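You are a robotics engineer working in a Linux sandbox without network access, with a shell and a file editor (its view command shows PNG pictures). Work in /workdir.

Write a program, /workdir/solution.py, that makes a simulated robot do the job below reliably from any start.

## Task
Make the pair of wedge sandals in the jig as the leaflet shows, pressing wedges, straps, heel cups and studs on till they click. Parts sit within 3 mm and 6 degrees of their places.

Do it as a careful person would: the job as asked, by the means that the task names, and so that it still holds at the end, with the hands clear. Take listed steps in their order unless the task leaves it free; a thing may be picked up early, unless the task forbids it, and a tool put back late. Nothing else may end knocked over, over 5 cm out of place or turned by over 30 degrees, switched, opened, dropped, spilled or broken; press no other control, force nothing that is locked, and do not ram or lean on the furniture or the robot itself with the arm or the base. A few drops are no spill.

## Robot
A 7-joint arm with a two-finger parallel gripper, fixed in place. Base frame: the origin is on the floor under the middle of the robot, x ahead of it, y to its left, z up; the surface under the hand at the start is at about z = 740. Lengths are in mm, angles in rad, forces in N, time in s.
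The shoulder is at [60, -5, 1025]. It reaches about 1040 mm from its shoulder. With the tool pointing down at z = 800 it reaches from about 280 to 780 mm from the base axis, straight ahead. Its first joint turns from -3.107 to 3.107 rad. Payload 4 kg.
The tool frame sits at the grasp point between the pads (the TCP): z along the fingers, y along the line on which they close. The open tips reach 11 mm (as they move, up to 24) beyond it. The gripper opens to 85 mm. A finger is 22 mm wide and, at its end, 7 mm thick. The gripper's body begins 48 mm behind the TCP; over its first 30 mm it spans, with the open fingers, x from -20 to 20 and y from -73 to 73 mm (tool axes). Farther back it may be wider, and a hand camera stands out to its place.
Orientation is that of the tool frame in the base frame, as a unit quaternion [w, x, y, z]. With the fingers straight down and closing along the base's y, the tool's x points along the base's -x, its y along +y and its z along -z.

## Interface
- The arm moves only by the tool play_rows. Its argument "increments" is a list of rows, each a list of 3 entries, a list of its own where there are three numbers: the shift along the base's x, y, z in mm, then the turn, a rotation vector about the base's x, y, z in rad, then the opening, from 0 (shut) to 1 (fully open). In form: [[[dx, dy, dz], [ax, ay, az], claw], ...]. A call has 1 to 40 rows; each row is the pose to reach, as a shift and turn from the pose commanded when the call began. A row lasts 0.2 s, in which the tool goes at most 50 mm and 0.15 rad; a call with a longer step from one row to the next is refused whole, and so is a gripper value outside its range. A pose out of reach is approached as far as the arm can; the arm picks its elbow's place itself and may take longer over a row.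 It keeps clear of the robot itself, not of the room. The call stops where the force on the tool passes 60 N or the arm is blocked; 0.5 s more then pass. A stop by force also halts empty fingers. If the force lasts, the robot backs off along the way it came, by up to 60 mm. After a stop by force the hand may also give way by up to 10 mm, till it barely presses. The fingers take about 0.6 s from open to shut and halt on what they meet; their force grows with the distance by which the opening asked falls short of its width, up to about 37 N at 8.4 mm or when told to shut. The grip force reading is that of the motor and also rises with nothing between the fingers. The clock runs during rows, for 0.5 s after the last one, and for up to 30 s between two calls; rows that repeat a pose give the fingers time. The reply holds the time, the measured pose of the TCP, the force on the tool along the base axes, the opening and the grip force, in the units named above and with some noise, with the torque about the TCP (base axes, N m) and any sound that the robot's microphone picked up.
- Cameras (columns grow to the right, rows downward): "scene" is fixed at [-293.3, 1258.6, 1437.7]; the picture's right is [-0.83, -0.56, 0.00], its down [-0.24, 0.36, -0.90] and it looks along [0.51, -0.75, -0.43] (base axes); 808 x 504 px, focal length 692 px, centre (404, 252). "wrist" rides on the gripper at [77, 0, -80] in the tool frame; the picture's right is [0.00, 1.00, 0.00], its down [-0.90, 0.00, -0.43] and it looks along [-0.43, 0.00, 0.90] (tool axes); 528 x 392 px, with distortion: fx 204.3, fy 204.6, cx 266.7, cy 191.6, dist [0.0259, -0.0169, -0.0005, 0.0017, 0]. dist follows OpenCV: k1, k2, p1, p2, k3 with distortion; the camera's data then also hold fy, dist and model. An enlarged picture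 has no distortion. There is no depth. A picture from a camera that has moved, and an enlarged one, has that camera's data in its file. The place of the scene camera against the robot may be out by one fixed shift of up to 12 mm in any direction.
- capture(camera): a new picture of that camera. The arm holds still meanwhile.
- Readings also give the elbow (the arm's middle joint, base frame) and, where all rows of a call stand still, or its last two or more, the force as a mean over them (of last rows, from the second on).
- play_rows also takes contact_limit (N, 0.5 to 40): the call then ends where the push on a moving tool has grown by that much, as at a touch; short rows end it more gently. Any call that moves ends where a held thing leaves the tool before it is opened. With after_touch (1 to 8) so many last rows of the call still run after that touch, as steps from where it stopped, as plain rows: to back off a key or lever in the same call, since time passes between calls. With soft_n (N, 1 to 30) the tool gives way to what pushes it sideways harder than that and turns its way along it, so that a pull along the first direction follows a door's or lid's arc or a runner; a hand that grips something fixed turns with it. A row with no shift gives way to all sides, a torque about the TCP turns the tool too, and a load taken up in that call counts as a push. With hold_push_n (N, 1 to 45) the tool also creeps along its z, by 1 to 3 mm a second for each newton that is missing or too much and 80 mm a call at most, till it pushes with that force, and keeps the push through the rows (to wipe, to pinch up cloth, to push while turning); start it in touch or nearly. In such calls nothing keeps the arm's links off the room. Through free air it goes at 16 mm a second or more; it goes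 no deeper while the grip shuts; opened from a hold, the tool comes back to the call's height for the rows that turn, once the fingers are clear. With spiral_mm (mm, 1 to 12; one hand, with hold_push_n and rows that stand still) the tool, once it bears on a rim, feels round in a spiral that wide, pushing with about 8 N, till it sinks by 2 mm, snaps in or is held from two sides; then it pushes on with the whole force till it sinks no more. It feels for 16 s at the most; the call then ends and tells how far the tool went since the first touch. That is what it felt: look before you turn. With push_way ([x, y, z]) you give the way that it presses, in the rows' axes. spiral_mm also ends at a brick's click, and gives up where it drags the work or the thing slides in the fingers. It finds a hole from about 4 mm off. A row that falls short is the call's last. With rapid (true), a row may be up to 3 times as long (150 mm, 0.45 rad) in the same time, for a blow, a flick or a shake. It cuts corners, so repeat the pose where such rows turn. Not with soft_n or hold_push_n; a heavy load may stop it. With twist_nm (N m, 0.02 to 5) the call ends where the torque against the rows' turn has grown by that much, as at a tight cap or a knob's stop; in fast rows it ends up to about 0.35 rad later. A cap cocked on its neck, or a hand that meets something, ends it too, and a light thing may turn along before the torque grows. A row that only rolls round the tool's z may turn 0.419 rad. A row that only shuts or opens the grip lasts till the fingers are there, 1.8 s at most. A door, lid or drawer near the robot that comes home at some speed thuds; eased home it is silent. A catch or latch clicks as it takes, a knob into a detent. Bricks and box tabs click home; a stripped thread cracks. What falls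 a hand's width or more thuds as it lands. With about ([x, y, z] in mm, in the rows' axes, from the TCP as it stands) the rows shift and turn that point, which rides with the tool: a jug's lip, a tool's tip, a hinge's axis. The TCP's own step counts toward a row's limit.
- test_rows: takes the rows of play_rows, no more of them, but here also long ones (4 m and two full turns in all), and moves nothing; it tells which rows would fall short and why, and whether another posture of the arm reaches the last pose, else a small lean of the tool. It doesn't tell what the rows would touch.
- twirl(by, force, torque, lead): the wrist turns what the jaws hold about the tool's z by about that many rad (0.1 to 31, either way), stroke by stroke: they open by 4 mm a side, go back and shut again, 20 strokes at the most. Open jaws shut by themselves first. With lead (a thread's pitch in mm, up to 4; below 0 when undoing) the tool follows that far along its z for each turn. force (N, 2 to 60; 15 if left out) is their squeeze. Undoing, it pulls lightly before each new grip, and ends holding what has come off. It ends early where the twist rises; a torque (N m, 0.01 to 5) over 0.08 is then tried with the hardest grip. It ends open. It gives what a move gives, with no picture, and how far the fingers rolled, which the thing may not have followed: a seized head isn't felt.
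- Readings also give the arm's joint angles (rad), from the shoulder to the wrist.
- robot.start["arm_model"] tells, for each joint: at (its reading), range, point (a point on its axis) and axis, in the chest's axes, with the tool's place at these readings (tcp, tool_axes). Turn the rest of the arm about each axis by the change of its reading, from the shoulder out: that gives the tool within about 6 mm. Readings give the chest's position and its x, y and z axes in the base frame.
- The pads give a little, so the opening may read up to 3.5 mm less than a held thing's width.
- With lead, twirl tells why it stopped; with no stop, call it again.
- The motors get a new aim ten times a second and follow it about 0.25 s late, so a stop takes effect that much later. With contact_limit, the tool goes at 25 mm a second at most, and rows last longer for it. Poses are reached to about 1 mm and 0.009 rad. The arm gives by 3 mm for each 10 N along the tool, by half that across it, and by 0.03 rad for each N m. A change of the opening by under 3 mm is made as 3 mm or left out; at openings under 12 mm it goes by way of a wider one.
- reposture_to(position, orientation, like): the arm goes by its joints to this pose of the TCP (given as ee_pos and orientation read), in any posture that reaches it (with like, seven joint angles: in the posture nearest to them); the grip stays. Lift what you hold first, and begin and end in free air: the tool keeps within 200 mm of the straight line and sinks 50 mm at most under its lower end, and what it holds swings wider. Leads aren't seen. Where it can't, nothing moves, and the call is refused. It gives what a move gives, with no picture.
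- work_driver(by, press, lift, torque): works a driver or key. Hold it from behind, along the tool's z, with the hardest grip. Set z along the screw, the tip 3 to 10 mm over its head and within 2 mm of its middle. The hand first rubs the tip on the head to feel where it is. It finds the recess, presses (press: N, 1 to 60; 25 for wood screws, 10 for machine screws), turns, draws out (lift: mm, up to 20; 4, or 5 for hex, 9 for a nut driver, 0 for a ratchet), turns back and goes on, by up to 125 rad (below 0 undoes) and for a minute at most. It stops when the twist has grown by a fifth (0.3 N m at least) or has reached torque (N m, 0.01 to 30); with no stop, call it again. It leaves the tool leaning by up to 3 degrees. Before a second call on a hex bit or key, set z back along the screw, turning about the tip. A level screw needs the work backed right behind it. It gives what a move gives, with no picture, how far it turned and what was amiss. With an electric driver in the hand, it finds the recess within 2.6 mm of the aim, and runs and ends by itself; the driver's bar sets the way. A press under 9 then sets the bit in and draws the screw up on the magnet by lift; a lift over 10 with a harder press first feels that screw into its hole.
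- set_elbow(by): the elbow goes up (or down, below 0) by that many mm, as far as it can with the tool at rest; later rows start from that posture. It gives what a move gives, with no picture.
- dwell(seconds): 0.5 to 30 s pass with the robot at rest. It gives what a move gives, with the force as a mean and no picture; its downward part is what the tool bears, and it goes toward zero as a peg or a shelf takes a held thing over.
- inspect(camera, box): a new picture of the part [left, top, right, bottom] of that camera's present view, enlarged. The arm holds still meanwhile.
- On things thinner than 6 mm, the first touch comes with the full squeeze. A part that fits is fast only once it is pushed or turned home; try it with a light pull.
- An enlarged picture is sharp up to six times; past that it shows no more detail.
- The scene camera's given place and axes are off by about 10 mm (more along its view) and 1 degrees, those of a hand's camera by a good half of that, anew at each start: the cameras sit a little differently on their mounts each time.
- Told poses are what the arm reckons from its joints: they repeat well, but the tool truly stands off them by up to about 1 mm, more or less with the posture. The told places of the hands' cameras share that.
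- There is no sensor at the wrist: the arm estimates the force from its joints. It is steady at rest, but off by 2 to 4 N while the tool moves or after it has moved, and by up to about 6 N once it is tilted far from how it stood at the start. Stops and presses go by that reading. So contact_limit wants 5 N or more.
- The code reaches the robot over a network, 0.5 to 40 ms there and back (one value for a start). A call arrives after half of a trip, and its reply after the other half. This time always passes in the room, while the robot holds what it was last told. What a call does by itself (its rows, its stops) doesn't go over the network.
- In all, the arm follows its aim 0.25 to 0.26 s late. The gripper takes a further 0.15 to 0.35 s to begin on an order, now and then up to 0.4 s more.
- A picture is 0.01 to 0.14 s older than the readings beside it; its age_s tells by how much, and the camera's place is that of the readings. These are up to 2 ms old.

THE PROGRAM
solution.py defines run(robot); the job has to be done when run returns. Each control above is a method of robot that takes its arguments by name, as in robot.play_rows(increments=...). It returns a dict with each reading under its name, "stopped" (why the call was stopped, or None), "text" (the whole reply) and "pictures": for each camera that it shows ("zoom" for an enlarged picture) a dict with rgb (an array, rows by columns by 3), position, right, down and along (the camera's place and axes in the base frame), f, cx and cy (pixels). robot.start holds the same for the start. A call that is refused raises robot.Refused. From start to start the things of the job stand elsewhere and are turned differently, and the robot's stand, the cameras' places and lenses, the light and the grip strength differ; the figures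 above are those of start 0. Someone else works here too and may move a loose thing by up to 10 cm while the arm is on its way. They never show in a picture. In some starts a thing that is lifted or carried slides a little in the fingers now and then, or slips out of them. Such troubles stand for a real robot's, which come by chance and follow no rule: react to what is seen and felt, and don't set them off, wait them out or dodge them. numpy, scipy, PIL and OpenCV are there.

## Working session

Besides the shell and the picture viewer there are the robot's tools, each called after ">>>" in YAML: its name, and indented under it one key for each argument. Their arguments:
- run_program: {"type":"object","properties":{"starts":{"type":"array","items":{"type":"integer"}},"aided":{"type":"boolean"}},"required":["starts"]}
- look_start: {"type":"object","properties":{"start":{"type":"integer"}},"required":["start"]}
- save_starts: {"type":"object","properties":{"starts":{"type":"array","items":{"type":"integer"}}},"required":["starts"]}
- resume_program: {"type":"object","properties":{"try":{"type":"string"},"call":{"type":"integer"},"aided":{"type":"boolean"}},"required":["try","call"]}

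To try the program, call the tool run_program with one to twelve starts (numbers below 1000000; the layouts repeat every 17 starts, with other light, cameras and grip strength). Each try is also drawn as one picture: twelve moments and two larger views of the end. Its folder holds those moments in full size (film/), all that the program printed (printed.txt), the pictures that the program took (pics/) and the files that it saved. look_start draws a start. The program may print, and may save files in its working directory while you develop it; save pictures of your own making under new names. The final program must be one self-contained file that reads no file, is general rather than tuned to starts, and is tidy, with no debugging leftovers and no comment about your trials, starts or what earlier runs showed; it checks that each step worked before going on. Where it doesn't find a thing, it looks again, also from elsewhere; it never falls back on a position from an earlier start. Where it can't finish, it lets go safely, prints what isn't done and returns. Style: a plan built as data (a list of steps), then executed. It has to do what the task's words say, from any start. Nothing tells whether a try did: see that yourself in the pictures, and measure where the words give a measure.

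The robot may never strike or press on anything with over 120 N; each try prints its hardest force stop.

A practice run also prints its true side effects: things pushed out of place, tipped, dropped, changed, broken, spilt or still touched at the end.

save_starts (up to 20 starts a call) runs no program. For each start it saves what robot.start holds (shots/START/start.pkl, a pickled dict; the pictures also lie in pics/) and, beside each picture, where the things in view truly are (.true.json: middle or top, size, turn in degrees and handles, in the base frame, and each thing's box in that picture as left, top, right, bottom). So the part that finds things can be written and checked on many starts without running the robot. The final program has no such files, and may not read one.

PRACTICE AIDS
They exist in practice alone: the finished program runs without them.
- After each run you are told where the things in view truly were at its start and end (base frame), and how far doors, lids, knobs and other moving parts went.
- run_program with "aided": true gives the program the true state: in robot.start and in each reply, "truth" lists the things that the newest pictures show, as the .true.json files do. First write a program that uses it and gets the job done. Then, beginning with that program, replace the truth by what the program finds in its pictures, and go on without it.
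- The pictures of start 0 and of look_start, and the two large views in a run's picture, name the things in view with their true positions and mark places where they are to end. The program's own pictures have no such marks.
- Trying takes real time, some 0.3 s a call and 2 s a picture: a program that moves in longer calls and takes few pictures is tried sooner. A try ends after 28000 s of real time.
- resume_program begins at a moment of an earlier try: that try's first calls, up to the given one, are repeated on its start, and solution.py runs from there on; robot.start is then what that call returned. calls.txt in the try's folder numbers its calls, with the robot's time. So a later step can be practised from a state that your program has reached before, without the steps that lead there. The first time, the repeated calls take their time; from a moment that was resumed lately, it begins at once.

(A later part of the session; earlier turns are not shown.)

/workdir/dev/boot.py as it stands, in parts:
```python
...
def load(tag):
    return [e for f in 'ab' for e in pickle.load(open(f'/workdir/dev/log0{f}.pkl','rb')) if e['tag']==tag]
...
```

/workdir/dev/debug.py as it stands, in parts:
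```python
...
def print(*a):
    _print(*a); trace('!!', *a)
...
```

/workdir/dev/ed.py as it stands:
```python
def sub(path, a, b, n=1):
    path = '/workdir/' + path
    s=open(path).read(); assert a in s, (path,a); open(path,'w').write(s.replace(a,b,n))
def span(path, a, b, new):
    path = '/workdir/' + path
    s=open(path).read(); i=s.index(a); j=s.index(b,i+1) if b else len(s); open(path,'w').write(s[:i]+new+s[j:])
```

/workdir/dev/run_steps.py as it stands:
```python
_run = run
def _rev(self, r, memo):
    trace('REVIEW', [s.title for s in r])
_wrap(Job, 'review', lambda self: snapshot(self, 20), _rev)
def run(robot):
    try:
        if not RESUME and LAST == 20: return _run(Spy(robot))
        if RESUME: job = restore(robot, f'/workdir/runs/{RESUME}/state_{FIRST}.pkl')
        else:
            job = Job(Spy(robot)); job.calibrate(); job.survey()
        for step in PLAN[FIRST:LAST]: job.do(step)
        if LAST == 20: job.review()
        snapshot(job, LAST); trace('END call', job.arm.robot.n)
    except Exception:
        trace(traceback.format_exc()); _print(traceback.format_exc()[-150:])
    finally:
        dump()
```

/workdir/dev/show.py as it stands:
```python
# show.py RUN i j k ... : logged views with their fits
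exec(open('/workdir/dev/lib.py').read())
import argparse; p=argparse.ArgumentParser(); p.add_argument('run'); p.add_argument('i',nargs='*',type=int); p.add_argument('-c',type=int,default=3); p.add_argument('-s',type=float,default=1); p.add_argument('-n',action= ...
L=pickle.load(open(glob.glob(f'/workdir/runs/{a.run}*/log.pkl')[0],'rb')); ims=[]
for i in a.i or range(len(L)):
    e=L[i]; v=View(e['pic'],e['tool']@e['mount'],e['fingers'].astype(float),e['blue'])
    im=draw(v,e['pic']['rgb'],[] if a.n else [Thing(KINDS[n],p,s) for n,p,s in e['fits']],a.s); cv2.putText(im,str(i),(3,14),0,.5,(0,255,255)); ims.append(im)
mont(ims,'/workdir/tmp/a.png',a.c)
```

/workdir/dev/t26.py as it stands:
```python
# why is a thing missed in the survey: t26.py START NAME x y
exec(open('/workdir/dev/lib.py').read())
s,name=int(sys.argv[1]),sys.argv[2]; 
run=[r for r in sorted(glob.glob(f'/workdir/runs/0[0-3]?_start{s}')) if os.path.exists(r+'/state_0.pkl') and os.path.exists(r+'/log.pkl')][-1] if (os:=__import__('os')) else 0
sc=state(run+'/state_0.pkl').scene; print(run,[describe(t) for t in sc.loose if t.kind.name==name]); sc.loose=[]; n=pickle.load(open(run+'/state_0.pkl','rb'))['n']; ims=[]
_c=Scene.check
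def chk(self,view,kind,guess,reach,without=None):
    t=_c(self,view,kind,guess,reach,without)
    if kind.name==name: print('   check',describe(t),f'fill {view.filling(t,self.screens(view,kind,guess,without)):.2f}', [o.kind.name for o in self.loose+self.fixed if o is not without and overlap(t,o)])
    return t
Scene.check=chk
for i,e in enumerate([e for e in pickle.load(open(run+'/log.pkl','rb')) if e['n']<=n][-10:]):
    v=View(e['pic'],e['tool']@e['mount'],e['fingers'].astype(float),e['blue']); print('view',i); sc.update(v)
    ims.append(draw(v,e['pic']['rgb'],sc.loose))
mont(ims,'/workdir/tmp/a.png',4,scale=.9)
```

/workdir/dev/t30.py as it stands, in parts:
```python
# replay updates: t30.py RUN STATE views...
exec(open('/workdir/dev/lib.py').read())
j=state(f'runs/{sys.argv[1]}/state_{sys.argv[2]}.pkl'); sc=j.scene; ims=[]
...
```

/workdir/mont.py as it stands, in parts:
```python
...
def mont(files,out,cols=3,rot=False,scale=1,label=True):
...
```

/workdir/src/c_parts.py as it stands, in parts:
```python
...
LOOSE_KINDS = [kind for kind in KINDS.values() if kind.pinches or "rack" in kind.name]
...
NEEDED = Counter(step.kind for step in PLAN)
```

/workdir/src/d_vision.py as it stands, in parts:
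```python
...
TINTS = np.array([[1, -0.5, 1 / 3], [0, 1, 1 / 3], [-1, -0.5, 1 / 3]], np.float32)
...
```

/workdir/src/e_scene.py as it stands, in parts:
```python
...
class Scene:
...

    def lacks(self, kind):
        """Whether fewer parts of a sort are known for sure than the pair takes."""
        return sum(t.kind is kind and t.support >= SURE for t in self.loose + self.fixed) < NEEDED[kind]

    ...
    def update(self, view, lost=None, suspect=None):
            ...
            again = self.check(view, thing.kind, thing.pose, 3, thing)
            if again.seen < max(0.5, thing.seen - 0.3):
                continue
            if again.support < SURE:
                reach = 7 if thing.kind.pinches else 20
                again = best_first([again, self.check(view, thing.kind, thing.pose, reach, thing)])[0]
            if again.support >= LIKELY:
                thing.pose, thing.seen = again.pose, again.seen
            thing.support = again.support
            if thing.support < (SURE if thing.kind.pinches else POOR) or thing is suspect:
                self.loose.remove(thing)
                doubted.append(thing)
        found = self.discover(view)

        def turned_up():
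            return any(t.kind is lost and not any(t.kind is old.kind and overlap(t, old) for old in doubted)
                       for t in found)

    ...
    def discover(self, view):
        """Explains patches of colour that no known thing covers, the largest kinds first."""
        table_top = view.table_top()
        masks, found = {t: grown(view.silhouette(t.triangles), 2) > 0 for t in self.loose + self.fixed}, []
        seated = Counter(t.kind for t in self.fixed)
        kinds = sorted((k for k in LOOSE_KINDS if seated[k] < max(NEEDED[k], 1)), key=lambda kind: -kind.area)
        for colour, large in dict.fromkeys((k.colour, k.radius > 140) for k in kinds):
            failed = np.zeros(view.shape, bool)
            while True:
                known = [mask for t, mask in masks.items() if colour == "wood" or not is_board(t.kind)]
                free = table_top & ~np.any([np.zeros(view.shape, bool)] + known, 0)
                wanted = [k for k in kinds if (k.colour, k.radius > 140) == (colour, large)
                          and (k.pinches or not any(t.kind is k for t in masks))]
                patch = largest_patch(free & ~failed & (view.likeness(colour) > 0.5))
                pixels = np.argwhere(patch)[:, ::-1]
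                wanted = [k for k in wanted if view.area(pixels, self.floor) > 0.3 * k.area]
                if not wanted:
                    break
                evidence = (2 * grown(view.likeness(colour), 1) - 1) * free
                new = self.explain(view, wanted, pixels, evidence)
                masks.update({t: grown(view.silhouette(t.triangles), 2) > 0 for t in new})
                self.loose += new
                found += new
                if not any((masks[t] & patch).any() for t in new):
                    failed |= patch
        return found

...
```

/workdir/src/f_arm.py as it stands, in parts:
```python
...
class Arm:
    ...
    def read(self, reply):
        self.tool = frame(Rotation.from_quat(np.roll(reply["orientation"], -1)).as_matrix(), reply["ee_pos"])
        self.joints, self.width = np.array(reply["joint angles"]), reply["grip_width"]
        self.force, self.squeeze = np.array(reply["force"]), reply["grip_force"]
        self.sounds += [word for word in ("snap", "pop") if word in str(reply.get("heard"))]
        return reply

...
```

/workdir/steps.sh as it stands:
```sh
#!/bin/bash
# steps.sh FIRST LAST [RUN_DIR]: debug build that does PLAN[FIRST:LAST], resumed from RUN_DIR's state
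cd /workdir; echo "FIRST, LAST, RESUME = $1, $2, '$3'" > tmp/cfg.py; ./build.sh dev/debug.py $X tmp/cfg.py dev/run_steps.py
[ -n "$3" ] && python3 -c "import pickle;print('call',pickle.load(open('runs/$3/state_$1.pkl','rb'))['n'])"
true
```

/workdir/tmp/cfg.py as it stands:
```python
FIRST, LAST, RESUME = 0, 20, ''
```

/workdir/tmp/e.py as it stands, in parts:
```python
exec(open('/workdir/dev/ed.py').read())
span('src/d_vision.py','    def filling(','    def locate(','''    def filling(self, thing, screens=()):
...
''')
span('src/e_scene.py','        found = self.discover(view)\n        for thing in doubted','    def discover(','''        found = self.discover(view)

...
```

```bash
cd /workdir && sed -i 's/if kind.name==name:/if name in kind.name:/' dev/t26.py && python3 dev/t26.py 6 "toe strap" | cut -c1-150 | grep -v "c=\[[0-5]"; python3 dev/t26.py 5 "toe strap" | cut -c1-150| grep -v "c=\[[0-5]"
```

```text
/workdir/runs/033_start6 []
view 0
view 1
view 2
view 3
view 4
view 5
view 6
view 7
view 8
   check right toe strap  c=[742.8 360.5 750.8] yaw=-142.1 tilt=90.0 sup=0.52 seen=0.99 fill 0.74 []
   check left toe strap   c=[743.7 363.3 758.8] yaw=-143.1 tilt=88.4 sup=0.52 seen=1.00 fill 0.80 []
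   check right toe strap  c=[746.3 364.5 750.8] yaw=-154.9 tilt=90.0 sup=0.44 seen=0.95 fill 0.73 []
view 9
   check left toe strap   c=[743.2 365.4 750.8] yaw=-141.8 tilt=90.0 sup=0.56 seen=1.00 fill 0.75 []
   check left toe strap   c=[743.2 365.4 750.8] yaw=-141.8 tilt=90.0 sup=0.56 seen=1.00 fill 0.75 []
   check right toe strap  c=[741.6 364.3 750.8] yaw=-145.2 tilt=90.0 sup=0.59 seen=0.97 fill 0.79 []
   check left toe strap   c=[741.5 364.  750.8] yaw=-136.5 tilt=90.0 sup=0.58 seen=0.99 fill 0.72 []
   check right toe strap  c=[737.6 359.9 750.8] yaw=-131.6 tilt=90.0 sup=0.53 seen=0.98 fill 0.76 []
/workdir/runs/033_start5 []
view 0
view 1
view 2
view 3
view 4
view 5
view 6
view 7
   check right toe strap  c=[761.7 322.9 749.9] yaw=-146.7 tilt=93.5 sup=0.72 seen=0.88 fill 0.79 []
   check right toe strap  c=[764.2 325.5 750. ] yaw=-155.2 tilt=90.0 sup=0.67 seen=0.87 fill 0.77 []
   check right toe strap  c=[755.1 317.9 750.1] yaw=-127.7 tilt=91.2 sup=0.60 seen=0.92 fill 0.75 []
view 8
   check right toe strap  c=[761.8 323.2 750. ] yaw=-147.0 tilt=90.0 sup=0.63 seen=1.00 fill 0.77 []
   check right toe strap  c=[761.8 323.2 750. ] yaw=-147.0 tilt=90.0 sup=0.63 seen=1.00 fill 0.78 []
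   check left toe strap   c=[766.4 326.  750. ] yaw=-151.9 tilt=90.0 sup=0.68 seen=1.00 fill 0.80 []
   check right toe strap  c=[761.8 323.2 750. ] yaw=-147.0 tilt=90.0 sup=0.62 seen=1.00 fill 0.78 []
   check left toe strap   c=[766.3 325.8 751.4] yaw=-152.0 tilt=91.4 sup=0.68 seen=1.00 fill 0.80 []
view 9
```

```bash
cd /workdir && python3 - <<'EOF'
exec(open('dev/ed.py').read())
S='src/e_scene.py'
sub(S,'''    def lacks(self, kind):''','''    def spent(self, kind):
        """Whether all parts of a sort are seated, so that none can lie loose."""
        return 0 < NEEDED[kind] <= sum(t.kind is kind for t in self.fixed)

    def lacks(self, kind):''')
sub(S,'''            thing.support = again.support
''','''            thing.support = 0.0 if self.spent(thing.kind) else again.support
''')
sub(S,'''        seated = Counter(t.kind for t in self.fixed)
        kinds = sorted((k for k in LOOSE_KINDS if seated[k] < max(NEEDED[k], 1)), key=lambda kind: -kind.area)''','''        kinds = sorted((k for k in LOOSE_KINDS if not self.spent(k)), key=lambda kind: -kind.area)''')
EOF
./steps.sh 0 20
```

```text
2066 solution.py
```

>>> run_program:
  starts: [10,17,18,19,20,21,23,24]

```text
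start 10: the program ran to its end; ended at 1148 s after 652 calls; force stops 0; side effects: none; picture: runs/037_start10/film.png
truly, at the start (base frame, mm): left outsole middle [391.0, 281.0, 752.0], turned -91.0 degrees; left midsole middle [393.0, 407.0, 744.0], turned -83.0 degrees; large flower middle [672.0, -53.0, 743.0], turned -44.0 degrees; small flower middle [684.0, 196.0, 743.0], turned 170.0 degrees; right outsole middle [400.0, -103.0, 752.0], turned -90.0 degrees; right midsole middle [400.0, -209.0, 744.0], turned -90.0 degrees; large flower middle [589.0, 142.0, 743.0], turned 100.0 degrees; small flower middle [705.0, -170.0, 743.0], turned 180.0 degrees; left cork wedge middle [338.0, 610.0, 758.0], turned 16.0 degrees; left toe strap middle [513.0, 579.0, 755.0], turned -63.0 degrees; narrow strap middle [660.0, 477.0, 749.0], turned -95.0 degrees; instep strap middle [585.0, 362.0, 755.0], turned -159.0 degrees; heel cup middle [707.0, 392.0, 761.0], turned 71.0 degrees; flower stud middle [608.0, 230.0, 746.0], turned -72.0 degrees; right cork wedge middle [409.0, -387.0, 758.0], turned 158.0 degrees; right toe strap middle [571.0, -115.0, 760.0], turned 82.0 degrees
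truly, at the end (base frame, mm): left outsole middle [409.0, 158.0, 762.0], turned -90.0 degrees; left midsole middle [408.0, 158.0, 762.0], turned -91.0 degrees; large flower middle [472.0, 44.0, 824.0], turned -39.0 degrees; small flower middle [472.0, 156.0, 831.0], turned 149.0 degrees; right outsole middle [409.0, 43.0, 762.0], turned -90.0 degrees; right midsole middle [409.0, 43.0, 762.0], turned -89.0 degrees; large flower middle [472.0, 157.0, 824.0], turned 115.0 degrees; small flower middle [472.0, 43.0, 831.0], turned -149.0 degrees; left cork wedge middle [409.0, 158.0, 785.0], turned -91.0 degrees; left toe strap middle [472.0, 156.0, 808.0], turned -91.0 degrees; narrow strap middle [422.0, 162.0, 805.0], turned -91.0 degrees; instep strap middle [375.0, 38.0, 815.0], turned -89.0 degrees; heel cup middle [313.0, 40.0, 814.0], turned -90.0 degrees; flower stud middle [472.0, 156.0, 841.0], turned -79.0 degrees; right cork wedge middle [409.0, 43.0, 785.0], turned -89.0 degrees; right toe strap middle [472.0, 44.0, 808.0], turned -89.0 degrees
right stud: the stud can't be taken
right stud: the stud can't be taken
right stud: the stud can't be taken
Both sandals are made.

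start 17: the program ran to its end; ended at 1141 s after 664 calls; force stops 0; side effects: none; picture: runs/037_start17/film.png
truly, at the start (base frame, mm): left outsole middle [442.0, 236.0, 752.0], turned -87.0 degrees; left midsole middle [435.0, 348.0, 744.0], turned -90.0 degrees; large flower middle [543.0, 509.0, 743.0], turned 34.0 degrees; small flower middle [720.0, 226.0, 743.0], turned -126.0 degrees; right outsole middle [436.0, -130.0, 752.0], turned 104.0 degrees; right midsole middle [450.0, -259.0, 744.0], turned -90.0 degrees; large flower middle [713.0, -3.0, 743.0], turned -88.0 degrees; left cork wedge middle [404.0, 539.0, 758.0], turned -3.0 degrees; left toe strap middle [735.0, 395.0, 751.0], turned 86.0 degrees; narrow strap middle [833.0, 304.0, 749.0], turned 48.0 degrees; instep strap middle [643.0, 205.0, 754.0], turned 47.0 degrees; heel cup middle [612.0, 141.0, 761.0], turned -38.0 degrees; flower stud middle [690.0, 305.0, 746.0], turned -173.0 degrees; right cork wedge middle [457.0, -438.0, 758.0], turned -151.0 degrees; right toe strap middle [629.0, -414.0, 755.0], turned 78.0 degrees; narrow strap middle [631.0, 5.0, 749.0], turned -54.0 degrees
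truly, at the end (base frame, mm): left outsole middle [459.0, 108.0, 762.0], turned -90.0 degrees; left midsole middle [459.0, 108.0, 762.0], turned -90.0 degrees; large flower middle [521.0, -9.0, 824.0], turned 12.0 degrees; small flower middle [522.0, 107.0, 831.0], turned -150.0 degrees; right outsole middle [458.0, -9.0, 762.0], turned -91.0 degrees; right midsole middle [458.0, -9.0, 762.0], turned -91.0 degrees; large flower middle [522.0, 107.0, 824.0], turned -90.0 degrees; small flower middle [521.0, -9.0, 831.0], turned 150.0 degrees; left cork wedge middle [459.0, 108.0, 785.0], turned -90.0 degrees; left toe strap middle [522.0, 107.0, 808.0], turned 90.0 degrees; narrow strap middle [471.0, -14.0, 805.0], turned 89.0 degrees; instep strap middle [424.0, -13.0, 815.0], turned 89.0 degrees; heel cup middle [363.0, 109.0, 814.0], turned -90.0 degrees; flower stud middle [522.0, 107.0, 841.0], turned -169.0 degrees; right cork wedge middle [458.0, -9.0, 785.0], turned -91.0 degrees; right toe strap middle [521.0, -9.0, 808.0], turned -90.0 degrees
left toe strap: stopped in row 6: the held thing left the tool; the commanded pose is now the measured one
Both sandals are made.

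start 18: the program ran to its end; ended at 1231 s after 736 calls; force stops 0; side effects: none; picture: runs/037_start18/film.png
truly, at the start (base frame, mm): left outsole middle [452.0, 289.0, 752.0], turned -93.0 degrees; left midsole middle [444.0, 397.0, 744.0], turned -89.0 degrees; large flower middle [638.0, 204.0, 743.0], turned -86.0 degrees; small flower middle [699.0, 482.0, 743.0], turned -174.0 degrees; right outsole middle [438.0, -112.0, 752.0], turned -91.0 degrees; right midsole middle [450.0, -209.0, 744.0], turned -90.0 degrees; large flower middle [640.0, -13.0, 743.0], turned -90.0 degrees; small flower middle [731.0, 171.0, 743.0], turned 98.0 degrees; left cork wedge middle [418.0, 583.0, 758.0], turned -173.0 degrees; left toe strap middle [609.0, 608.0, 751.0], turned -154.0 degrees; narrow strap middle [737.0, 401.0, 749.0], turned -19.0 degrees; instep strap middle [732.0, 259.0, 750.0], turned 129.0 degrees; heel cup middle [638.0, 128.0, 761.0], turned -101.0 degrees; flower stud middle [707.0, 95.0, 746.0], turned -37.0 degrees; right cork wedge middle [469.0, -400.0, 758.0], turned -164.0 degrees; right toe strap middle [711.0, -230.0, 751.0], turned -28.0 degrees
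truly, at the end (base frame, mm): left outsole middle [459.0, 158.0, 762.0], turned -91.0 degrees; left midsole middle [458.0, 158.0, 762.0], turned -92.0 degrees; large flower middle [638.0, 204.0, 743.0], turned -86.0 degrees; small flower middle [699.0, 482.0, 743.0], turned -174.0 degrees; right outsole middle [459.0, 42.0, 762.0], turned -90.0 degrees; right midsole middle [459.0, 42.0, 762.0], turned -90.0 degrees; large flower middle [640.0, -13.0, 743.0], turned -90.0 degrees; small flower middle [731.0, 171.0, 743.0], turned 98.0 degrees; left cork wedge middle [459.0, 158.0, 785.0], turned -91.0 degrees; left toe strap middle [522.0, 155.0, 808.0], turned -92.0 degrees; narrow strap middle [472.0, 37.0, 805.0], turned -90.0 degrees; instep strap middle [425.0, 37.0, 815.0], turned 90.0 degrees; heel cup middle [363.0, 162.0, 814.0], turned -91.0 degrees; flower stud middle [707.0, 95.0, 746.0], turned -37.0 degrees; right cork wedge middle [459.0, 42.0, 785.0], turned -90.0 degrees; right toe strap middle [522.0, 43.0, 808.0], turned -90.0 degrees
left narrow strap: the part has moved
right heel cup: stopped in row 10: the held thing left the tool; the commanded pose is now the measured one
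right heel cup: the part is not home
right heel cup: the part is not home
right heel cup: the part is not home
right heel cup: the part is not home
right heel cup: the part is not home
right heel cup: the part is not home
right heel cup: the part is not home
Stopped: the right heel cup would not go on
Not done: right heel cup, left large flower, right large flower, left small flower, right small flower, left stud, right stud

start 19: the program ran to its end; ended at 1086 s after 626 calls; force stops 0; side effects: none; picture: runs/037_start19/film.png
truly, at the start (base frame, mm): left outsole middle [395.0, 181.0, 752.0], turned -89.0 degrees; left midsole middle [401.0, 296.0, 744.0], turned -91.0 degrees; large flower middle [652.0, -48.0, 743.0], turned -171.0 degrees; small flower middle [669.0, 168.0, 743.0], turned -1.0 degrees; right outsole middle [401.0, -193.0, 752.0], turned -91.0 degrees; right midsole middle [395.0, -299.0, 744.0], turned -90.0 degrees; large flower middle [590.0, -113.0, 743.0], turned -90.0 degrees; small flower middle [680.0, 62.0, 743.0], turned -60.0 degrees; left cork wedge middle [351.0, 493.0, 758.0], turned -11.0 degrees; left toe strap middle [650.0, 520.0, 751.0], turned -146.0 degrees; narrow strap middle [601.0, 281.0, 754.0], turned 84.0 degrees; instep strap middle [685.0, 412.0, 750.0], turned -77.0 degrees; heel cup middle [599.0, 69.0, 761.0], turned 55.0 degrees; flower stud middle [657.0, 328.0, 746.0], turned -149.0 degrees; right cork wedge middle [439.0, -504.0, 758.0], turned 161.0 degrees; right toe strap middle [655.0, -303.0, 751.0], turned -16.0 degrees
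truly, at the end (base frame, mm): left outsole middle [409.0, 58.0, 762.0], turned -90.0 degrees; left midsole middle [409.0, 58.0, 762.0], turned -90.0 degrees; large flower middle [472.0, -58.0, 824.0], turned -142.0 degrees; small flower middle [472.0, -58.0, 831.0], turned -31.0 degrees; right outsole middle [409.0, -59.0, 762.0], turned -90.0 degrees; right midsole middle [409.0, -59.0, 762.0], turned -90.0 degrees; large flower middle [472.0, 57.0, 824.0], turned -90.0 degrees; small flower middle [472.0, 57.0, 831.0], turned -91.0 degrees; left cork wedge middle [409.0, 58.0, 785.0], turned -90.0 degrees; left toe strap middle [472.0, 57.0, 808.0], turned -90.0 degrees; narrow strap middle [422.0, -63.0, 805.0], turned 90.0 degrees; instep strap middle [375.0, 63.0, 815.0], turned -90.0 degrees; heel cup middle [313.0, -60.0, 814.0], turned -90.0 degrees; flower stud middle [472.0, 57.0, 841.0], turned -149.0 degrees; right cork wedge middle [409.0, -59.0, 785.0], turned -90.0 degrees; right toe strap middle [472.0, -58.0, 808.0], turned 90.0 degrees
right toe strap: stopped in row 4: the held thing left the tool; the commanded pose is now the measured one
right instep strap: stopped in row 4: the held thing left the tool; the commanded pose is now the measured one
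right small flower: the small flower can't be taken
Both sandals are made.

start 20: the program ran to its end; ended at 888 s after 245 calls; force stops 0; side effects: none; picture: runs/037_start20/film.png
truly, at the start (base frame, mm): left outsole middle [422.0, 352.0, 752.0], turned -90.0 degrees; left midsole middle [465.0, 456.0, 744.0], turned -92.0 degrees; large flower middle [703.0, 478.0, 743.0], turned 22.0 degrees; small flower middle [615.0, 127.0, 743.0], turned -33.0 degrees; right outsole middle [413.0, -35.0, 752.0], turned -78.0 degrees; right midsole middle [450.0, -159.0, 744.0], turned -90.0 degrees; large flower middle [709.0, 72.0, 743.0], turned -78.0 degrees; small flower middle [739.0, 238.0, 743.0], turned 151.0 degrees; left cork wedge middle [458.0, 636.0, 758.0], turned 40.0 degrees; left toe strap middle [771.0, 599.0, 751.0], turned 153.0 degrees; narrow strap middle [641.0, 284.0, 752.0], turned -179.0 degrees; instep strap middle [726.0, 157.0, 750.0], turned -62.0 degrees; heel cup middle [635.0, 206.0, 761.0], turned -77.0 degrees; flower stud middle [750.0, 303.0, 746.0], turned 107.0 degrees; right cork wedge middle [411.0, -350.0, 758.0], turned -154.0 degrees; right toe strap middle [697.0, -122.0, 751.0], turned -150.0 degrees
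truly, at the end (base frame, mm): left outsole middle [458.0, 208.0, 762.0], turned -90.0 degrees; left midsole middle [465.0, 456.0, 744.0], turned -92.0 degrees; large flower middle [703.0, 478.0, 743.0], turned 22.0 degrees; small flower middle [615.0, 127.0, 743.0], turned -33.0 degrees; right outsole middle [458.0, 92.0, 762.0], turned -90.0 degrees; right midsole middle [450.0, -159.0, 744.0], turned -90.0 degrees; large flower middle [709.0, 72.0, 743.0], turned -78.0 degrees; small flower middle [739.0, 238.0, 743.0], turned 151.0 degrees; left cork wedge middle [458.0, 636.0, 758.0], turned 40.0 degrees; left toe strap middle [771.0, 599.0, 751.0], turned 153.0 degrees; narrow strap middle [641.0, 284.0, 752.0], turned -179.0 degrees; instep strap middle [726.0, 157.0, 750.0], turned -62.0 degrees; heel cup middle [635.0, 206.0, 761.0], turned -77.0 degrees; right cork wedge middle [411.0, -350.0, 758.0], turned -154.0 degrees; right toe strap middle [697.0, -122.0, 751.0], turned -150.0 degrees; narrow strap middle [614.0, -309.0, 752.0], turned 33.0 degrees
left midsole: the left midsole can't be taken
left midsole: the left midsole can't be taken
left midsole: the left midsole can't be taken
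left midsole: the left midsole can't be taken
left midsole: the part has moved
left midsole: the left midsole can't be taken
left midsole: the left midsole can't be taken
left midsole: the left midsole can't be taken
Stopped: the left midsole would not go on
Not done: left midsole, right midsole, left wedge, right wedge, left toe strap, right toe strap, left narrow strap, right narrow strap, left instep strap, right instep strap, left heel cup, right heel cup, left large flower, right large flower, left small flower, right small flower, left stud, right stud

start 21: the program ran to its end; ended at 2089 s after 634 calls; force stops 0; side effects: none; picture: runs/037_start21/film.png
truly, at the start (base frame, mm): left outsole middle [440.0, 259.0, 752.0], turned -92.0 degrees; left midsole middle [450.0, 359.0, 744.0], turned -90.0 degrees; large flower middle [813.0, 301.0, 743.0], turned -166.0 degrees; small flower middle [721.0, 215.0, 743.0], turned 93.0 degrees; right outsole middle [438.0, -141.0, 752.0], turned -90.0 degrees; right midsole middle [453.0, -252.0, 744.0], turned -93.0 degrees; large flower middle [643.0, -28.0, 743.0], turned -4.0 degrees; small flower middle [717.0, 165.0, 743.0], turned -12.0 degrees; left cork wedge middle [444.0, 529.0, 758.0], turned -45.0 degrees; left toe strap middle [654.0, 516.0, 753.0], turned 86.0 degrees; narrow strap middle [624.0, 320.0, 754.0], turned 177.0 degrees; instep strap middle [745.0, 68.0, 750.0], turned 179.0 degrees; heel cup middle [664.0, 80.0, 761.0], turned -101.0 degrees; flower stud middle [760.0, 2.0, 746.0], turned 102.0 degrees; right cork wedge middle [435.0, -362.0, 758.0], turned -93.0 degrees; right toe strap middle [740.0, -287.0, 751.0], turned 170.0 degrees
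truly, at the end (base frame, mm): left outsole middle [458.0, 108.0, 762.0], turned -90.0 degrees; left midsole middle [458.0, 108.0, 762.0], turned -90.0 degrees; large flower middle [813.0, 301.0, 743.0], turned -166.0 degrees; small flower middle [721.0, 215.0, 743.0], turned 93.0 degrees; right outsole middle [459.0, -7.0, 762.0], turned -90.0 degrees; right midsole middle [458.0, -7.0, 762.0], turned -90.0 degrees; large flower middle [643.0, -28.0, 743.0], turned -4.0 degrees; small flower middle [717.0, 165.0, 743.0], turned -12.0 degrees; left cork wedge middle [458.0, 108.0, 785.0], turned -90.0 degrees; left toe strap middle [521.0, 107.0, 808.0], turned -90.0 degrees; instep strap middle [424.0, 112.0, 815.0], turned 90.0 degrees; heel cup middle [664.0, 80.0, 761.0], turned -101.0 degrees; flower stud middle [760.0, 2.0, 746.0], turned 102.0 degrees; right cork wedge middle [459.0, -7.0, 785.0], turned -90.0 degrees; right toe strap middle [522.0, -6.0, 808.0], turned -90.0 degrees; narrow strap middle [471.0, 112.0, 805.0], turned -90.0 degrees
left instep strap: stopped in row 7: the held thing left the tool; the commanded pose is now the measured one
left instep strap: stopped in row 7: the held thing left the tool; the commanded pose is now the measured one
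right instep strap: the grip missed
right instep strap: the part has moved
right instep strap: the instep strap can't be taken
right instep strap: the instep strap does not keep its place
right instep strap: the instep strap does not keep its place
right instep strap: the instep strap does not keep its place
right instep strap: the part has moved
right instep strap: the instep strap can't be taken
Stopped: the right instep strap would not go on
Not done: right instep strap, left heel cup, right heel cup, left large flower, right large flower, left small flower, right small flower, left stud, right stud

start 23: the program ran to its end; ended at 1280 s after 684 calls; force stops 0; side effects: none; picture: runs/037_start23/film.png
truly, at the start (base frame, mm): left outsole middle [185.0, 531.0, 752.0], turned -38.0 degrees; left midsole middle [77.0, 607.0, 744.0], turned -51.0 degrees; large flower middle [334.0, 723.0, 743.0], turned 41.0 degrees; small flower middle [486.0, 577.0, 743.0], turned 12.0 degrees; right outsole middle [462.0, 246.0, 752.0], turned -45.0 degrees; right midsole middle [524.0, 150.0, 744.0], turned -42.0 degrees; large flower middle [718.0, 379.0, 743.0], turned -98.0 degrees; small flower middle [614.0, 477.0, 743.0], turned -138.0 degrees; left cork wedge middle [-1.0, 714.0, 758.0], turned 126.0 degrees; left toe strap middle [313.0, 869.0, 751.0], turned -140.0 degrees; narrow strap middle [370.0, 797.0, 749.0], turned -120.0 degrees; instep strap middle [559.0, 518.0, 750.0], turned -30.0 degrees; heel cup middle [394.0, 564.0, 761.0], turned 22.0 degrees; flower stud middle [429.0, 656.0, 746.0], turned -121.0 degrees; right cork wedge middle [612.0, 96.0, 758.0], turned -45.0 degrees; right toe strap middle [741.0, 363.0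, 757.0], turned -139.0 degrees
truly, at the end (base frame, mm): left outsole middle [283.0, 436.0, 762.0], turned -45.0 degrees; left midsole middle [283.0, 437.0, 762.0], turned -45.0 degrees; large flower middle [328.0, 481.0, 824.0], turned 58.0 degrees; small flower middle [327.0, 481.0, 831.0], turned 16.0 degrees; right outsole middle [364.0, 354.0, 762.0], turned -45.0 degrees; right midsole middle [365.0, 354.0, 762.0], turned -45.0 degrees; large flower middle [408.0, 399.0, 824.0], turned -97.0 degrees; small flower middle [408.0, 399.0, 831.0], turned -165.0 degrees; left cork wedge middle [283.0, 436.0, 785.0], turned -45.0 degrees; left toe strap middle [328.0, 481.0, 808.0], turned -45.0 degrees; narrow strap middle [377.0, 360.0, 805.0], turned -45.0 degrees; instep strap middle [256.0, 415.0, 815.0], turned -45.0 degrees; heel cup middle [298.0, 285.0, 814.0], turned -45.0 degrees; flower stud middle [408.0, 399.0, 841.0], turned -136.0 degrees; right cork wedge middle [364.0, 354.0, 785.0], turned -45.0 degrees; right toe strap middle [408.0, 399.0, 808.0], turned -45.0 degrees
left instep strap: stopped in row 8: the held thing left the tool; the commanded pose is now the measured one
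Not done: right toe strap

start 24: the program ran to its end; ended at 1032 s after 606 calls; force stops 0; side effects: none; picture: runs/037_start24/film.png
truly, at the start (base frame, mm): left outsole middle [452.0, 281.0, 752.0], turned -88.0 degrees; left midsole middle [446.0, 402.0, 744.0], turned -95.0 degrees; large flower middle [741.0, 206.0, 743.0], turned 123.0 degrees; small flower middle [762.0, 300.0, 743.0], turned 156.0 degrees; right outsole middle [446.0, -92.0, 752.0], turned -98.0 degrees; right midsole middle [450.0, -209.0, 744.0], turned -90.0 degrees; large flower middle [640.0, -9.0, 743.0], turned -92.0 degrees; small flower middle [745.0, -33.0, 743.0], turned 74.0 degrees; left cork wedge middle [450.0, 515.0, 758.0], turned -90.0 degrees; left toe strap middle [798.0, 468.0, 751.0], turned -81.0 degrees; narrow strap middle [705.0, 392.0, 749.0], turned 100.0 degrees; instep strap middle [377.0, 639.0, 750.0], turned -115.0 degrees; heel cup middle [641.0, 141.0, 761.0], turned -110.0 degrees; flower stud middle [707.0, 334.0, 746.0], turned -89.0 degrees; right cork wedge middle [442.0, -309.0, 758.0], turned -90.0 degrees; right toe strap middle [726.0, -257.0, 751.0], turned 145.0 degrees
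truly, at the end (base frame, mm): left outsole middle [458.0, 158.0, 762.0], turned -90.0 degrees; left midsole middle [459.0, 158.0, 762.0], turned -90.0 degrees; large flower middle [522.0, 43.0, 824.0], turned 116.0 degrees; small flower middle [522.0, 44.0, 831.0], turned 151.0 degrees; right outsole middle [459.0, 43.0, 762.0], turned -90.0 degrees; right midsole middle [458.0, 43.0, 762.0], turned -90.0 degrees; large flower middle [521.0, 158.0, 824.0], turned -90.0 degrees; small flower middle [522.0, 157.0, 831.0], turned 90.0 degrees; left cork wedge middle [458.0, 158.0, 785.0], turned -90.0 degrees; left toe strap middle [521.0, 157.0, 808.0], turned -90.0 degrees; narrow strap middle [472.0, 38.0, 805.0], turned 90.0 degrees; instep strap middle [425.0, 38.0, 815.0], turned -90.0 degrees; heel cup middle [363.0, 41.0, 814.0], turned -90.0 degrees; flower stud middle [522.0, 44.0, 841.0], turned -86.0 degrees; right cork wedge middle [459.0, 43.0, 785.0], turned -90.0 degrees; right toe strap middle [522.0, 44.0, 807.0], turned -90.0 degrees
left outsole: the part has moved
right toe strap: stopped in row 8: the held thing left the tool; the commanded pose is now the measured one
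Both sandals are made.
```

```bash
cd /workdir; grep -n "midsole" runs/037_start20/trace.txt | cut -c1-150 | head -50; grep -c view runs/037_start20/trace.txt
```

```text
123:STEP 2 left midsole call=71 t=146 cpu=46
126:      HUNT left midsole 9s []
129:      HUNT left midsole 1s []
135:      HUNT left midsole 1s []
140:      HUNT left midsole 2s []
150:      HUNT left midsole 3s []
157:      HUNT left midsole 5s []
168:      HUNT left midsole 5s ['left midsole     c=[942.5 561.3 853.3] yaw=-10.1 tilt=40.9 sup=0.76 seen=0.51']
172:      + left midsole     c=[942.5 561.3 853.3] yaw=-10.1 tilt=40.9 sup=0.76 seen=0.51
180:!! left midsole: the left midsole can't be taken
184:!! left midsole: the left midsole can't be taken
192:      - left midsole     c=[942.5 561.3 853.3] yaw=-10.1 tilt=40.9 sup=0.27 seen=0.51
193:!! left midsole: the left midsole can't be taken
197:      HUNT left midsole 8s []
200:      HUNT left midsole 6s []
204:      HUNT left midsole 3s []
207:      HUNT left midsole 5s []
217:      + left midsole     c=[ 904.2 -189.5  743.7] yaw=-91.5 tilt=0.0 sup=0.51 seen=0.60
224:      - left midsole     c=[ 904.2 -189.5  743.7] yaw=-91.5 tilt=0.0 sup=0.00 seen=0.60
226:!! left midsole: the left midsole can't be taken
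230:      HUNT left midsole 3s []
236:      HUNT left midsole 4s []
241:      HUNT left midsole 6s []
245:      HUNT left midsole 2s []
248:      HUNT left midsole 2s []
255:      HUNT left midsole 2s []
260:      HUNT left midsole 3s []
270:      HUNT left midsole 6s []
276:      HUNT left midsole 10s ['left midsole     c=[453.9 206.9 778.2] yaw=-89.6 tilt=7.8 sup=0.61 seen=1.00']
277:      + left midsole     c=[453.9 206.9 778.2] yaw=-89.6 tilt=7.8 sup=0.61 seen=1.00
280:      - left midsole     c=[453.9 206.9 778.2] yaw=-89.6 tilt=7.8 sup=0.00 seen=1.00
284:      HUNT left midsole 6s []
287:      HUNT left midsole 2s []
291:      HUNT left midsole 5s []
295:      HUNT left midsole 8s []
298:      HUNT left midsole 6s []
303:      HUNT left midsole 0s []
308:      HUNT left midsole 3s []
318:      HUNT left midsole 4s []
325:      HUNT left midsole 7s []
334:      HUNT left midsole 8s []
342:      HUNT left midsole 4s ['left midsole     c=[458.8 214.4 773.4] yaw=-89.1 tilt=39.2 sup=0.72 seen=0.46']
344:      + left midsole     c=[458.8 214.4 773.4] yaw=-89.1 tilt=39.2 sup=0.72 seen=0.46
348:  PICK left midsole     c=[458.8 214.4 773.4] yaw=-89.1 tilt=39.2 sup=0.47 seen=0.46 w=59.4 lean=39 goal=[390.81 230.15 790.68]
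351:!! left midsole: the part has moved
358:      ~ 15.4 left midsole     c=[455.2 210.1 772.7] yaw=-89.0 tilt=30.7 sup=0.59 seen=0.76
361:      - left midsole     c=[455.2 210.1 772.7] yaw=-89.0 tilt=30.7 sup=0.00 seen=0.76
362:!! left midsole: the left midsole can't be taken
369:      HUNT left midsole 9s []
372:      HUNT left midsole 4s []
108
```

```bash
cd /workdir && head -12 runs/037_start20/trace.txt | cut -c1-170; python3 dev/show.py 037_start20 0 5 6 7 8 9 10 11 12 -c 3 -s 0.9
```

```text
   #1 view 0 f=184
   #2 7.6s repo[0]  p=[435.1, 0.4, 1095.3] F=[0.5, 0.0, 1.4] w=85.2/0 q=[ 0.   0.2  0.   1.5 -0.   1.5  0. ]  
   #3 view 1 f=184
   #4 10.5s repo[0]  p=[333.7, 279.6, 1094.8] F=[2.3, -1.1, -0.7] w=85.2/0 q=[ 0.8  0.2 -0.   1.5  0.   1.5 -0. ]  
   #5 view 2 f=184
   #6 15.5s repo[0]  p=[333.8, -279.3, 1095.4] F=[0.9, -1.1, 2.2] w=85.2/0 q=[-0.8  0.2  0.   1.5 -0.   1.5  0. ]  
   #7 view 3 f=184
   #8 23.6s repo[0]  p=[410.1, 284.2, 951.5] F=[-1.5, -2.9, 1.3] w=85.2/0 q=[ 1.   0.6  0.   1.4  0.4  1.4 -2.4]  
   #9 view 4 f=384
   #10 27.4s play[13] d=[ -18.2 -153.8   37.6]  p=[391.6, 130.1, 989.8] F=[1.4, -0.4, 1.5] w=85.2/0 q=[-0.1  0.1 -0.5  2.   0.1  0.9 -0.3]  
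   #11 view 5 f=360
   #12 29.8s play[6] d=[111.1  28.5   4.2]  p=[503.0, 159.2, 993.6] F=[0.0, -2.4, 1.3] w=85.2/0   
```

View /workdir/tmp/a.png

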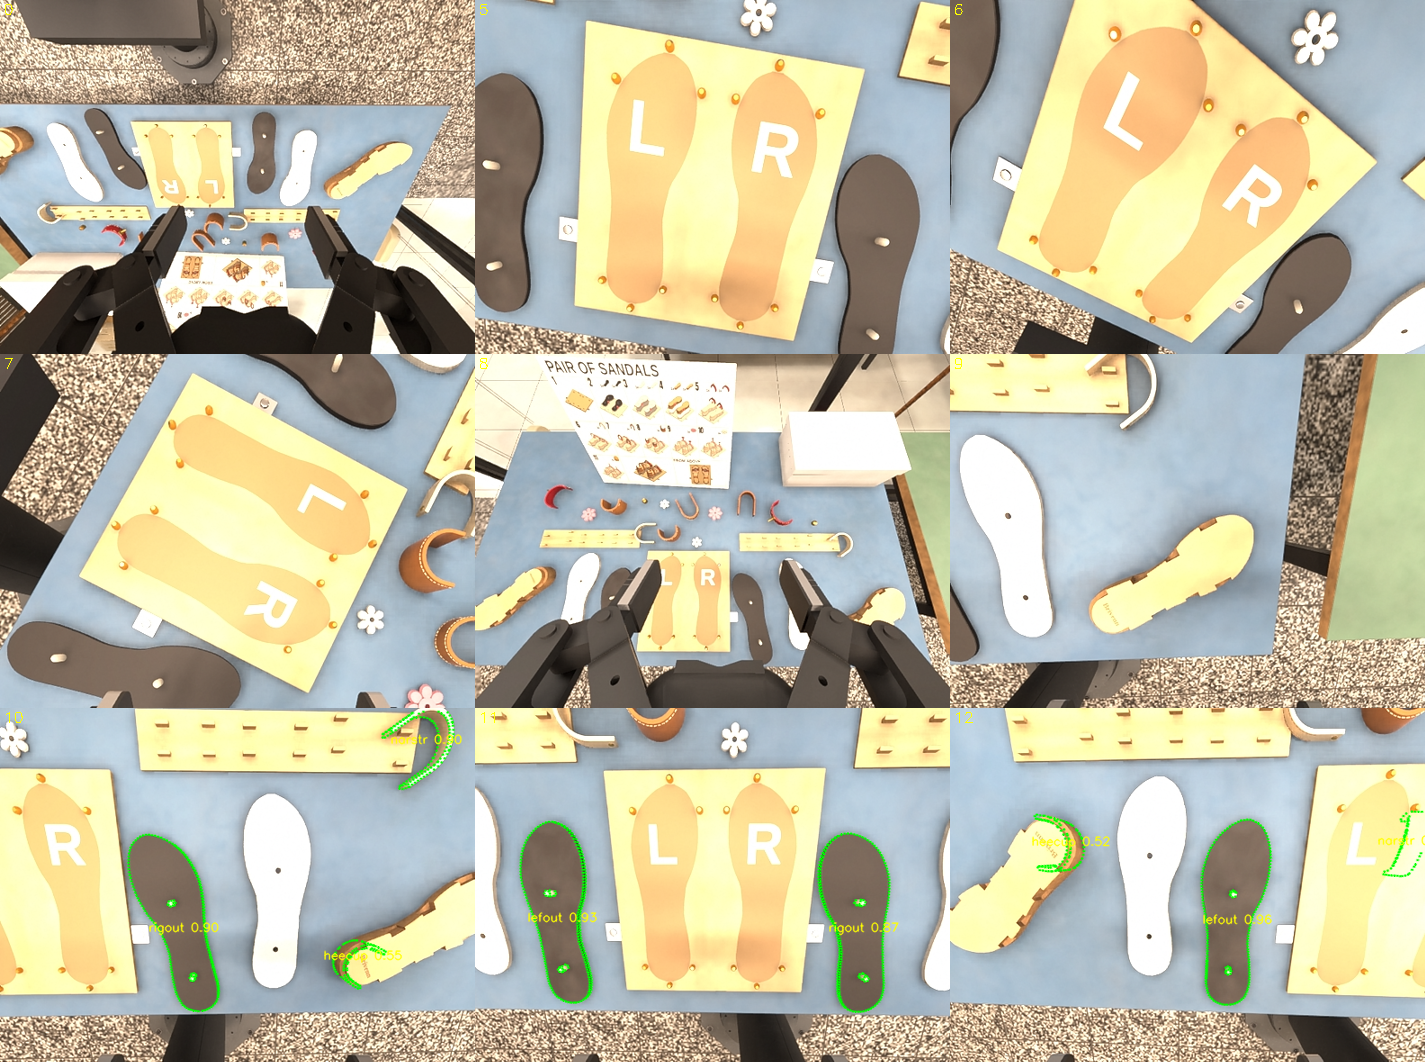

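>>> save_starts:
  starts: [1000,1001,1002,1003,1004,1005,1006,1007,1008,1009,1010,1011,1012,1013,1014,1015,1016,1017,1018,1019]

```text
shots/1000: start.pkl, pics/000_scene.true.json, pics/000_wrist.true.json
shots/1001: start.pkl, pics/000_scene.true.json, pics/000_wrist.true.json
shots/1002: start.pkl, pics/000_scene.true.json, pics/000_wrist.true.json
shots/1003: start.pkl, pics/000_scene.true.json, pics/000_wrist.true.json
shots/1004: start.pkl, pics/000_scene.true.json, pics/000_wrist.true.json
shots/1005: start.pkl, pics/000_scene.true.json, pics/000_wrist.true.json
shots/1006: start.pkl, pics/000_scene.true.json, pics/000_wrist.true.json
shots/1007: start.pkl, pics/000_scene.true.json, pics/000_wrist.true.json
shots/1008: start.pkl, pics/000_scene.true.json, pics/000_wrist.true.json
shots/1009: start.pkl, pics/000_scene.true.json, pics/000_wrist.true.json
shots/1010: start.pkl, pics/000_scene.true.json, pics/000_wrist.true.json
shots/1011: start.pkl, pics/000_scene.true.json, pics/000_wrist.true.json
shots/1012: start.pkl, pics/000_scene.true.json, pics/000_wrist.true.json
shots/1013: start.pkl, pics/000_scene.true.json, pics/000_wrist.true.json
shots/1014: start.pkl, pics/000_scene.true.json, pics/000_wrist.true.json
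shots/1015: start.pkl, pics/000_scene.true.json, pics/000_wrist.true.json
shots/1016: start.pkl, pics/000_scene.true.json, pics/000_wrist.true.json
shots/1017: start.pkl, pics/000_scene.true.json, pics/000_wrist.true.json
shots/1018: start.pkl, pics/000_scene.true.json, pics/000_wrist.true.json
shots/1019: start.pkl, pics/000_scene.true.json, pics/000_wrist.true.json
```

>>> save_starts:
  starts: [1020,1021,1022,1023,1024,1025,1026,1027,1028,1029,1030,1031,1032,1033,1034,1035,1036,1037,1038,1039]

```text
shots/1020: start.pkl, pics/000_scene.true.json, pics/000_wrist.true.json
shots/1021: start.pkl, pics/000_scene.true.json, pics/000_wrist.true.json
shots/1022: start.pkl, pics/000_scene.true.json, pics/000_wrist.true.json
shots/1023: start.pkl, pics/000_scene.true.json, pics/000_wrist.true.json
shots/1024: start.pkl, pics/000_scene.true.json, pics/000_wrist.true.json
shots/1025: start.pkl, pics/000_scene.true.json, pics/000_wrist.true.json
shots/1026: start.pkl, pics/000_scene.true.json, pics/000_wrist.true.json
shots/1027: start.pkl, pics/000_scene.true.json, pics/000_wrist.true.json
shots/1028: start.pkl, pics/000_scene.true.json, pics/000_wrist.true.json
shots/1029: start.pkl, pics/000_scene.true.json, pics/000_wrist.true.json
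shots/1030: start.pkl, pics/000_scene.true.json, pics/000_wrist.true.json
shots/1031: start.pkl, pics/000_scene.true.json, pics/000_wrist.true.json
shots/1032: start.pkl, pics/000_scene.true.json, pics/000_wrist.true.json
shots/1033: start.pkl, pics/000_scene.true.json, pics/000_wrist.true.json
shots/1034: start.pkl, pics/000_scene.true.json, pics/000_wrist.true.json
shots/1035: start.pkl, pics/000_scene.true.json, pics/000_wrist.true.json
shots/1036: start.pkl, pics/000_scene.true.json, pics/000_wrist.true.json
shots/1037: start.pkl, pics/000_scene.true.json, pics/000_wrist.true.json
shots/1038: start.pkl, pics/000_scene.true.json, pics/000_wrist.true.json
shots/1039: start.pkl, pics/000_scene.true.json, pics/000_wrist.true.json
```

>>> save_starts:
  starts: [1040,1041,1042,1043,1044,1045,1046,1047,1048,1049,1050,1051,1052,1053,1054,1055,1056,1057,1058,1059]

```text
shots/1040: start.pkl, pics/000_scene.true.json, pics/000_wrist.true.json
shots/1041: start.pkl, pics/000_scene.true.json, pics/000_wrist.true.json
shots/1042: start.pkl, pics/000_scene.true.json, pics/000_wrist.true.json
shots/1043: start.pkl, pics/000_scene.true.json, pics/000_wrist.true.json
shots/1044: start.pkl, pics/000_scene.true.json, pics/000_wrist.true.json
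shots/1045: start.pkl, pics/000_scene.true.json, pics/000_wrist.true.json
shots/1046: start.pkl, pics/000_scene.true.json, pics/000_wrist.true.json
shots/1047: start.pkl, pics/000_scene.true.json, pics/000_wrist.true.json
shots/1048: start.pkl, pics/000_scene.true.json, pics/000_wrist.true.json
shots/1049: start.pkl, pics/000_scene.true.json, pics/000_wrist.true.json
shots/1050: start.pkl, pics/000_scene.true.json, pics/000_wrist.true.json
shots/1051: start.pkl, pics/000_scene.true.json, pics/000_wrist.true.json
shots/1052: start.pkl, pics/000_scene.true.json, pics/000_wrist.true.json
shots/1053: start.pkl, pics/000_scene.true.json, pics/000_wrist.true.json
shots/1054: start.pkl, pics/000_scene.true.json, pics/000_wrist.true.json
shots/1055: start.pkl, pics/000_scene.true.json, pics/000_wrist.true.json
shots/1056: start.pkl, pics/000_scene.true.json, pics/000_wrist.true.json
shots/1057: start.pkl, pics/000_scene.true.json, pics/000_wrist.true.json
shots/1058: start.pkl, pics/000_scene.true.json, pics/000_wrist.true.json
shots/1059: start.pkl, pics/000_scene.true.json, pics/000_wrist.true.json
```

```bash
cd /workdir && cat > dev/t31.py <<'EOF'
exec(open('/workdir/dev/lib.py').read())
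rows=[]
def stats(rgb):
    tint = (np.log(cv2.blur(rgb, (5, 5)) + 6.0) @ TINTS).reshape(-1, 3)
    t2 = tint[tint[:, 2] > np.median(tint[:, 2]) - 0.3]
    blue = np.median(t2[t2[:, 0] < np.percentile(t2[:, 0], 20)], 0)
    return blue, np.exp(blue@np.linalg.inv(TINTS))-6
for f in sorted(glob.glob('shots/*/start.pkl')):
    rgb=pickle.load(open(f,'rb'))['pictures']['wrist']['rgb']; b,c=stats(rgb); rows.append((b[2],int(f.split('/')[1]),b,c,rgb,np.percentile(rgb,99.5)))
for s in range(31):
    r=sorted(glob.glob(f'runs/03?_start{s}/state_0.pkl'))
    if r and s not in [x[1] for x in rows]:
        rgb=pickle.load(open(r[-1],'rb'))['lens']['rgb']; b,c=stats(rgb); rows.append((b[2],s,b,c,rgb,np.percentile(rgb,99.5)))
rows.sort(key=lambda r:r[0])
print(len(rows)); print(' '.join(f'{r[1]}:{r[3][1]:.0f}' for r in rows))
B=np.array([r[2] for r in rows]); print(np.percentile(B,[0,5,50,95,100],axis=0))
ims=[]
for r in rows[:4]+rows[-8:]:
    im=np.ascontiguousarray(r[4][...,::-1]); cv2.putText(im,f'{r[1]} {r[3].round()}',(3,380),0,.6,(0,255,0),2); ims.append(im)
mont(ims,'tmp/a.png',4,scale=.7)
EOF
python3 dev/t31.py
```

```text
86
1034:81 10:85 24:86 3:84 1039:87 1037:87 1056:89 1007:91 1001:92 1036:93 1032:93 1058:93 1012:95 1004:95 1048:95 1002:97 1043:96 1050:97 1008:98 1020:102 1026:100 1033:100 4:102 22:101 1017:102 1055:102 1029:104 1049:103 1014:104 1:106 1024:106 1015:106 8:106 19:106 9:108 1019:108 1031:108 5:107 2:109 1057:111 11:110 1005:110 23:108 7:110 1025:110 1003:111 1028:112 1027:112 1021:111 1009:112 1054:109 0:115 1018:113 21:114 1051:115 14:115 1052:117 1046:117 6:117 1010:120 1059:119 1023:121 1042:120 1013:120 1040:124 1047:121 12:123 1041:123 17:124 15:127 1045:127 1011:131 1030:130 18:128 13:130 16:127 1000:133 1044:132 30:134 1016:135 1006:140 1035:143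 1022:154 1038:156 1053:159 20:202
[[-0.41 -0.03  4.46]
 [-0.32 -0.01  4.52]
 [-0.23  0.02  4.74]
 [-0.14  0.04  4.99]
 [-0.08  0.05  5.33]]
```

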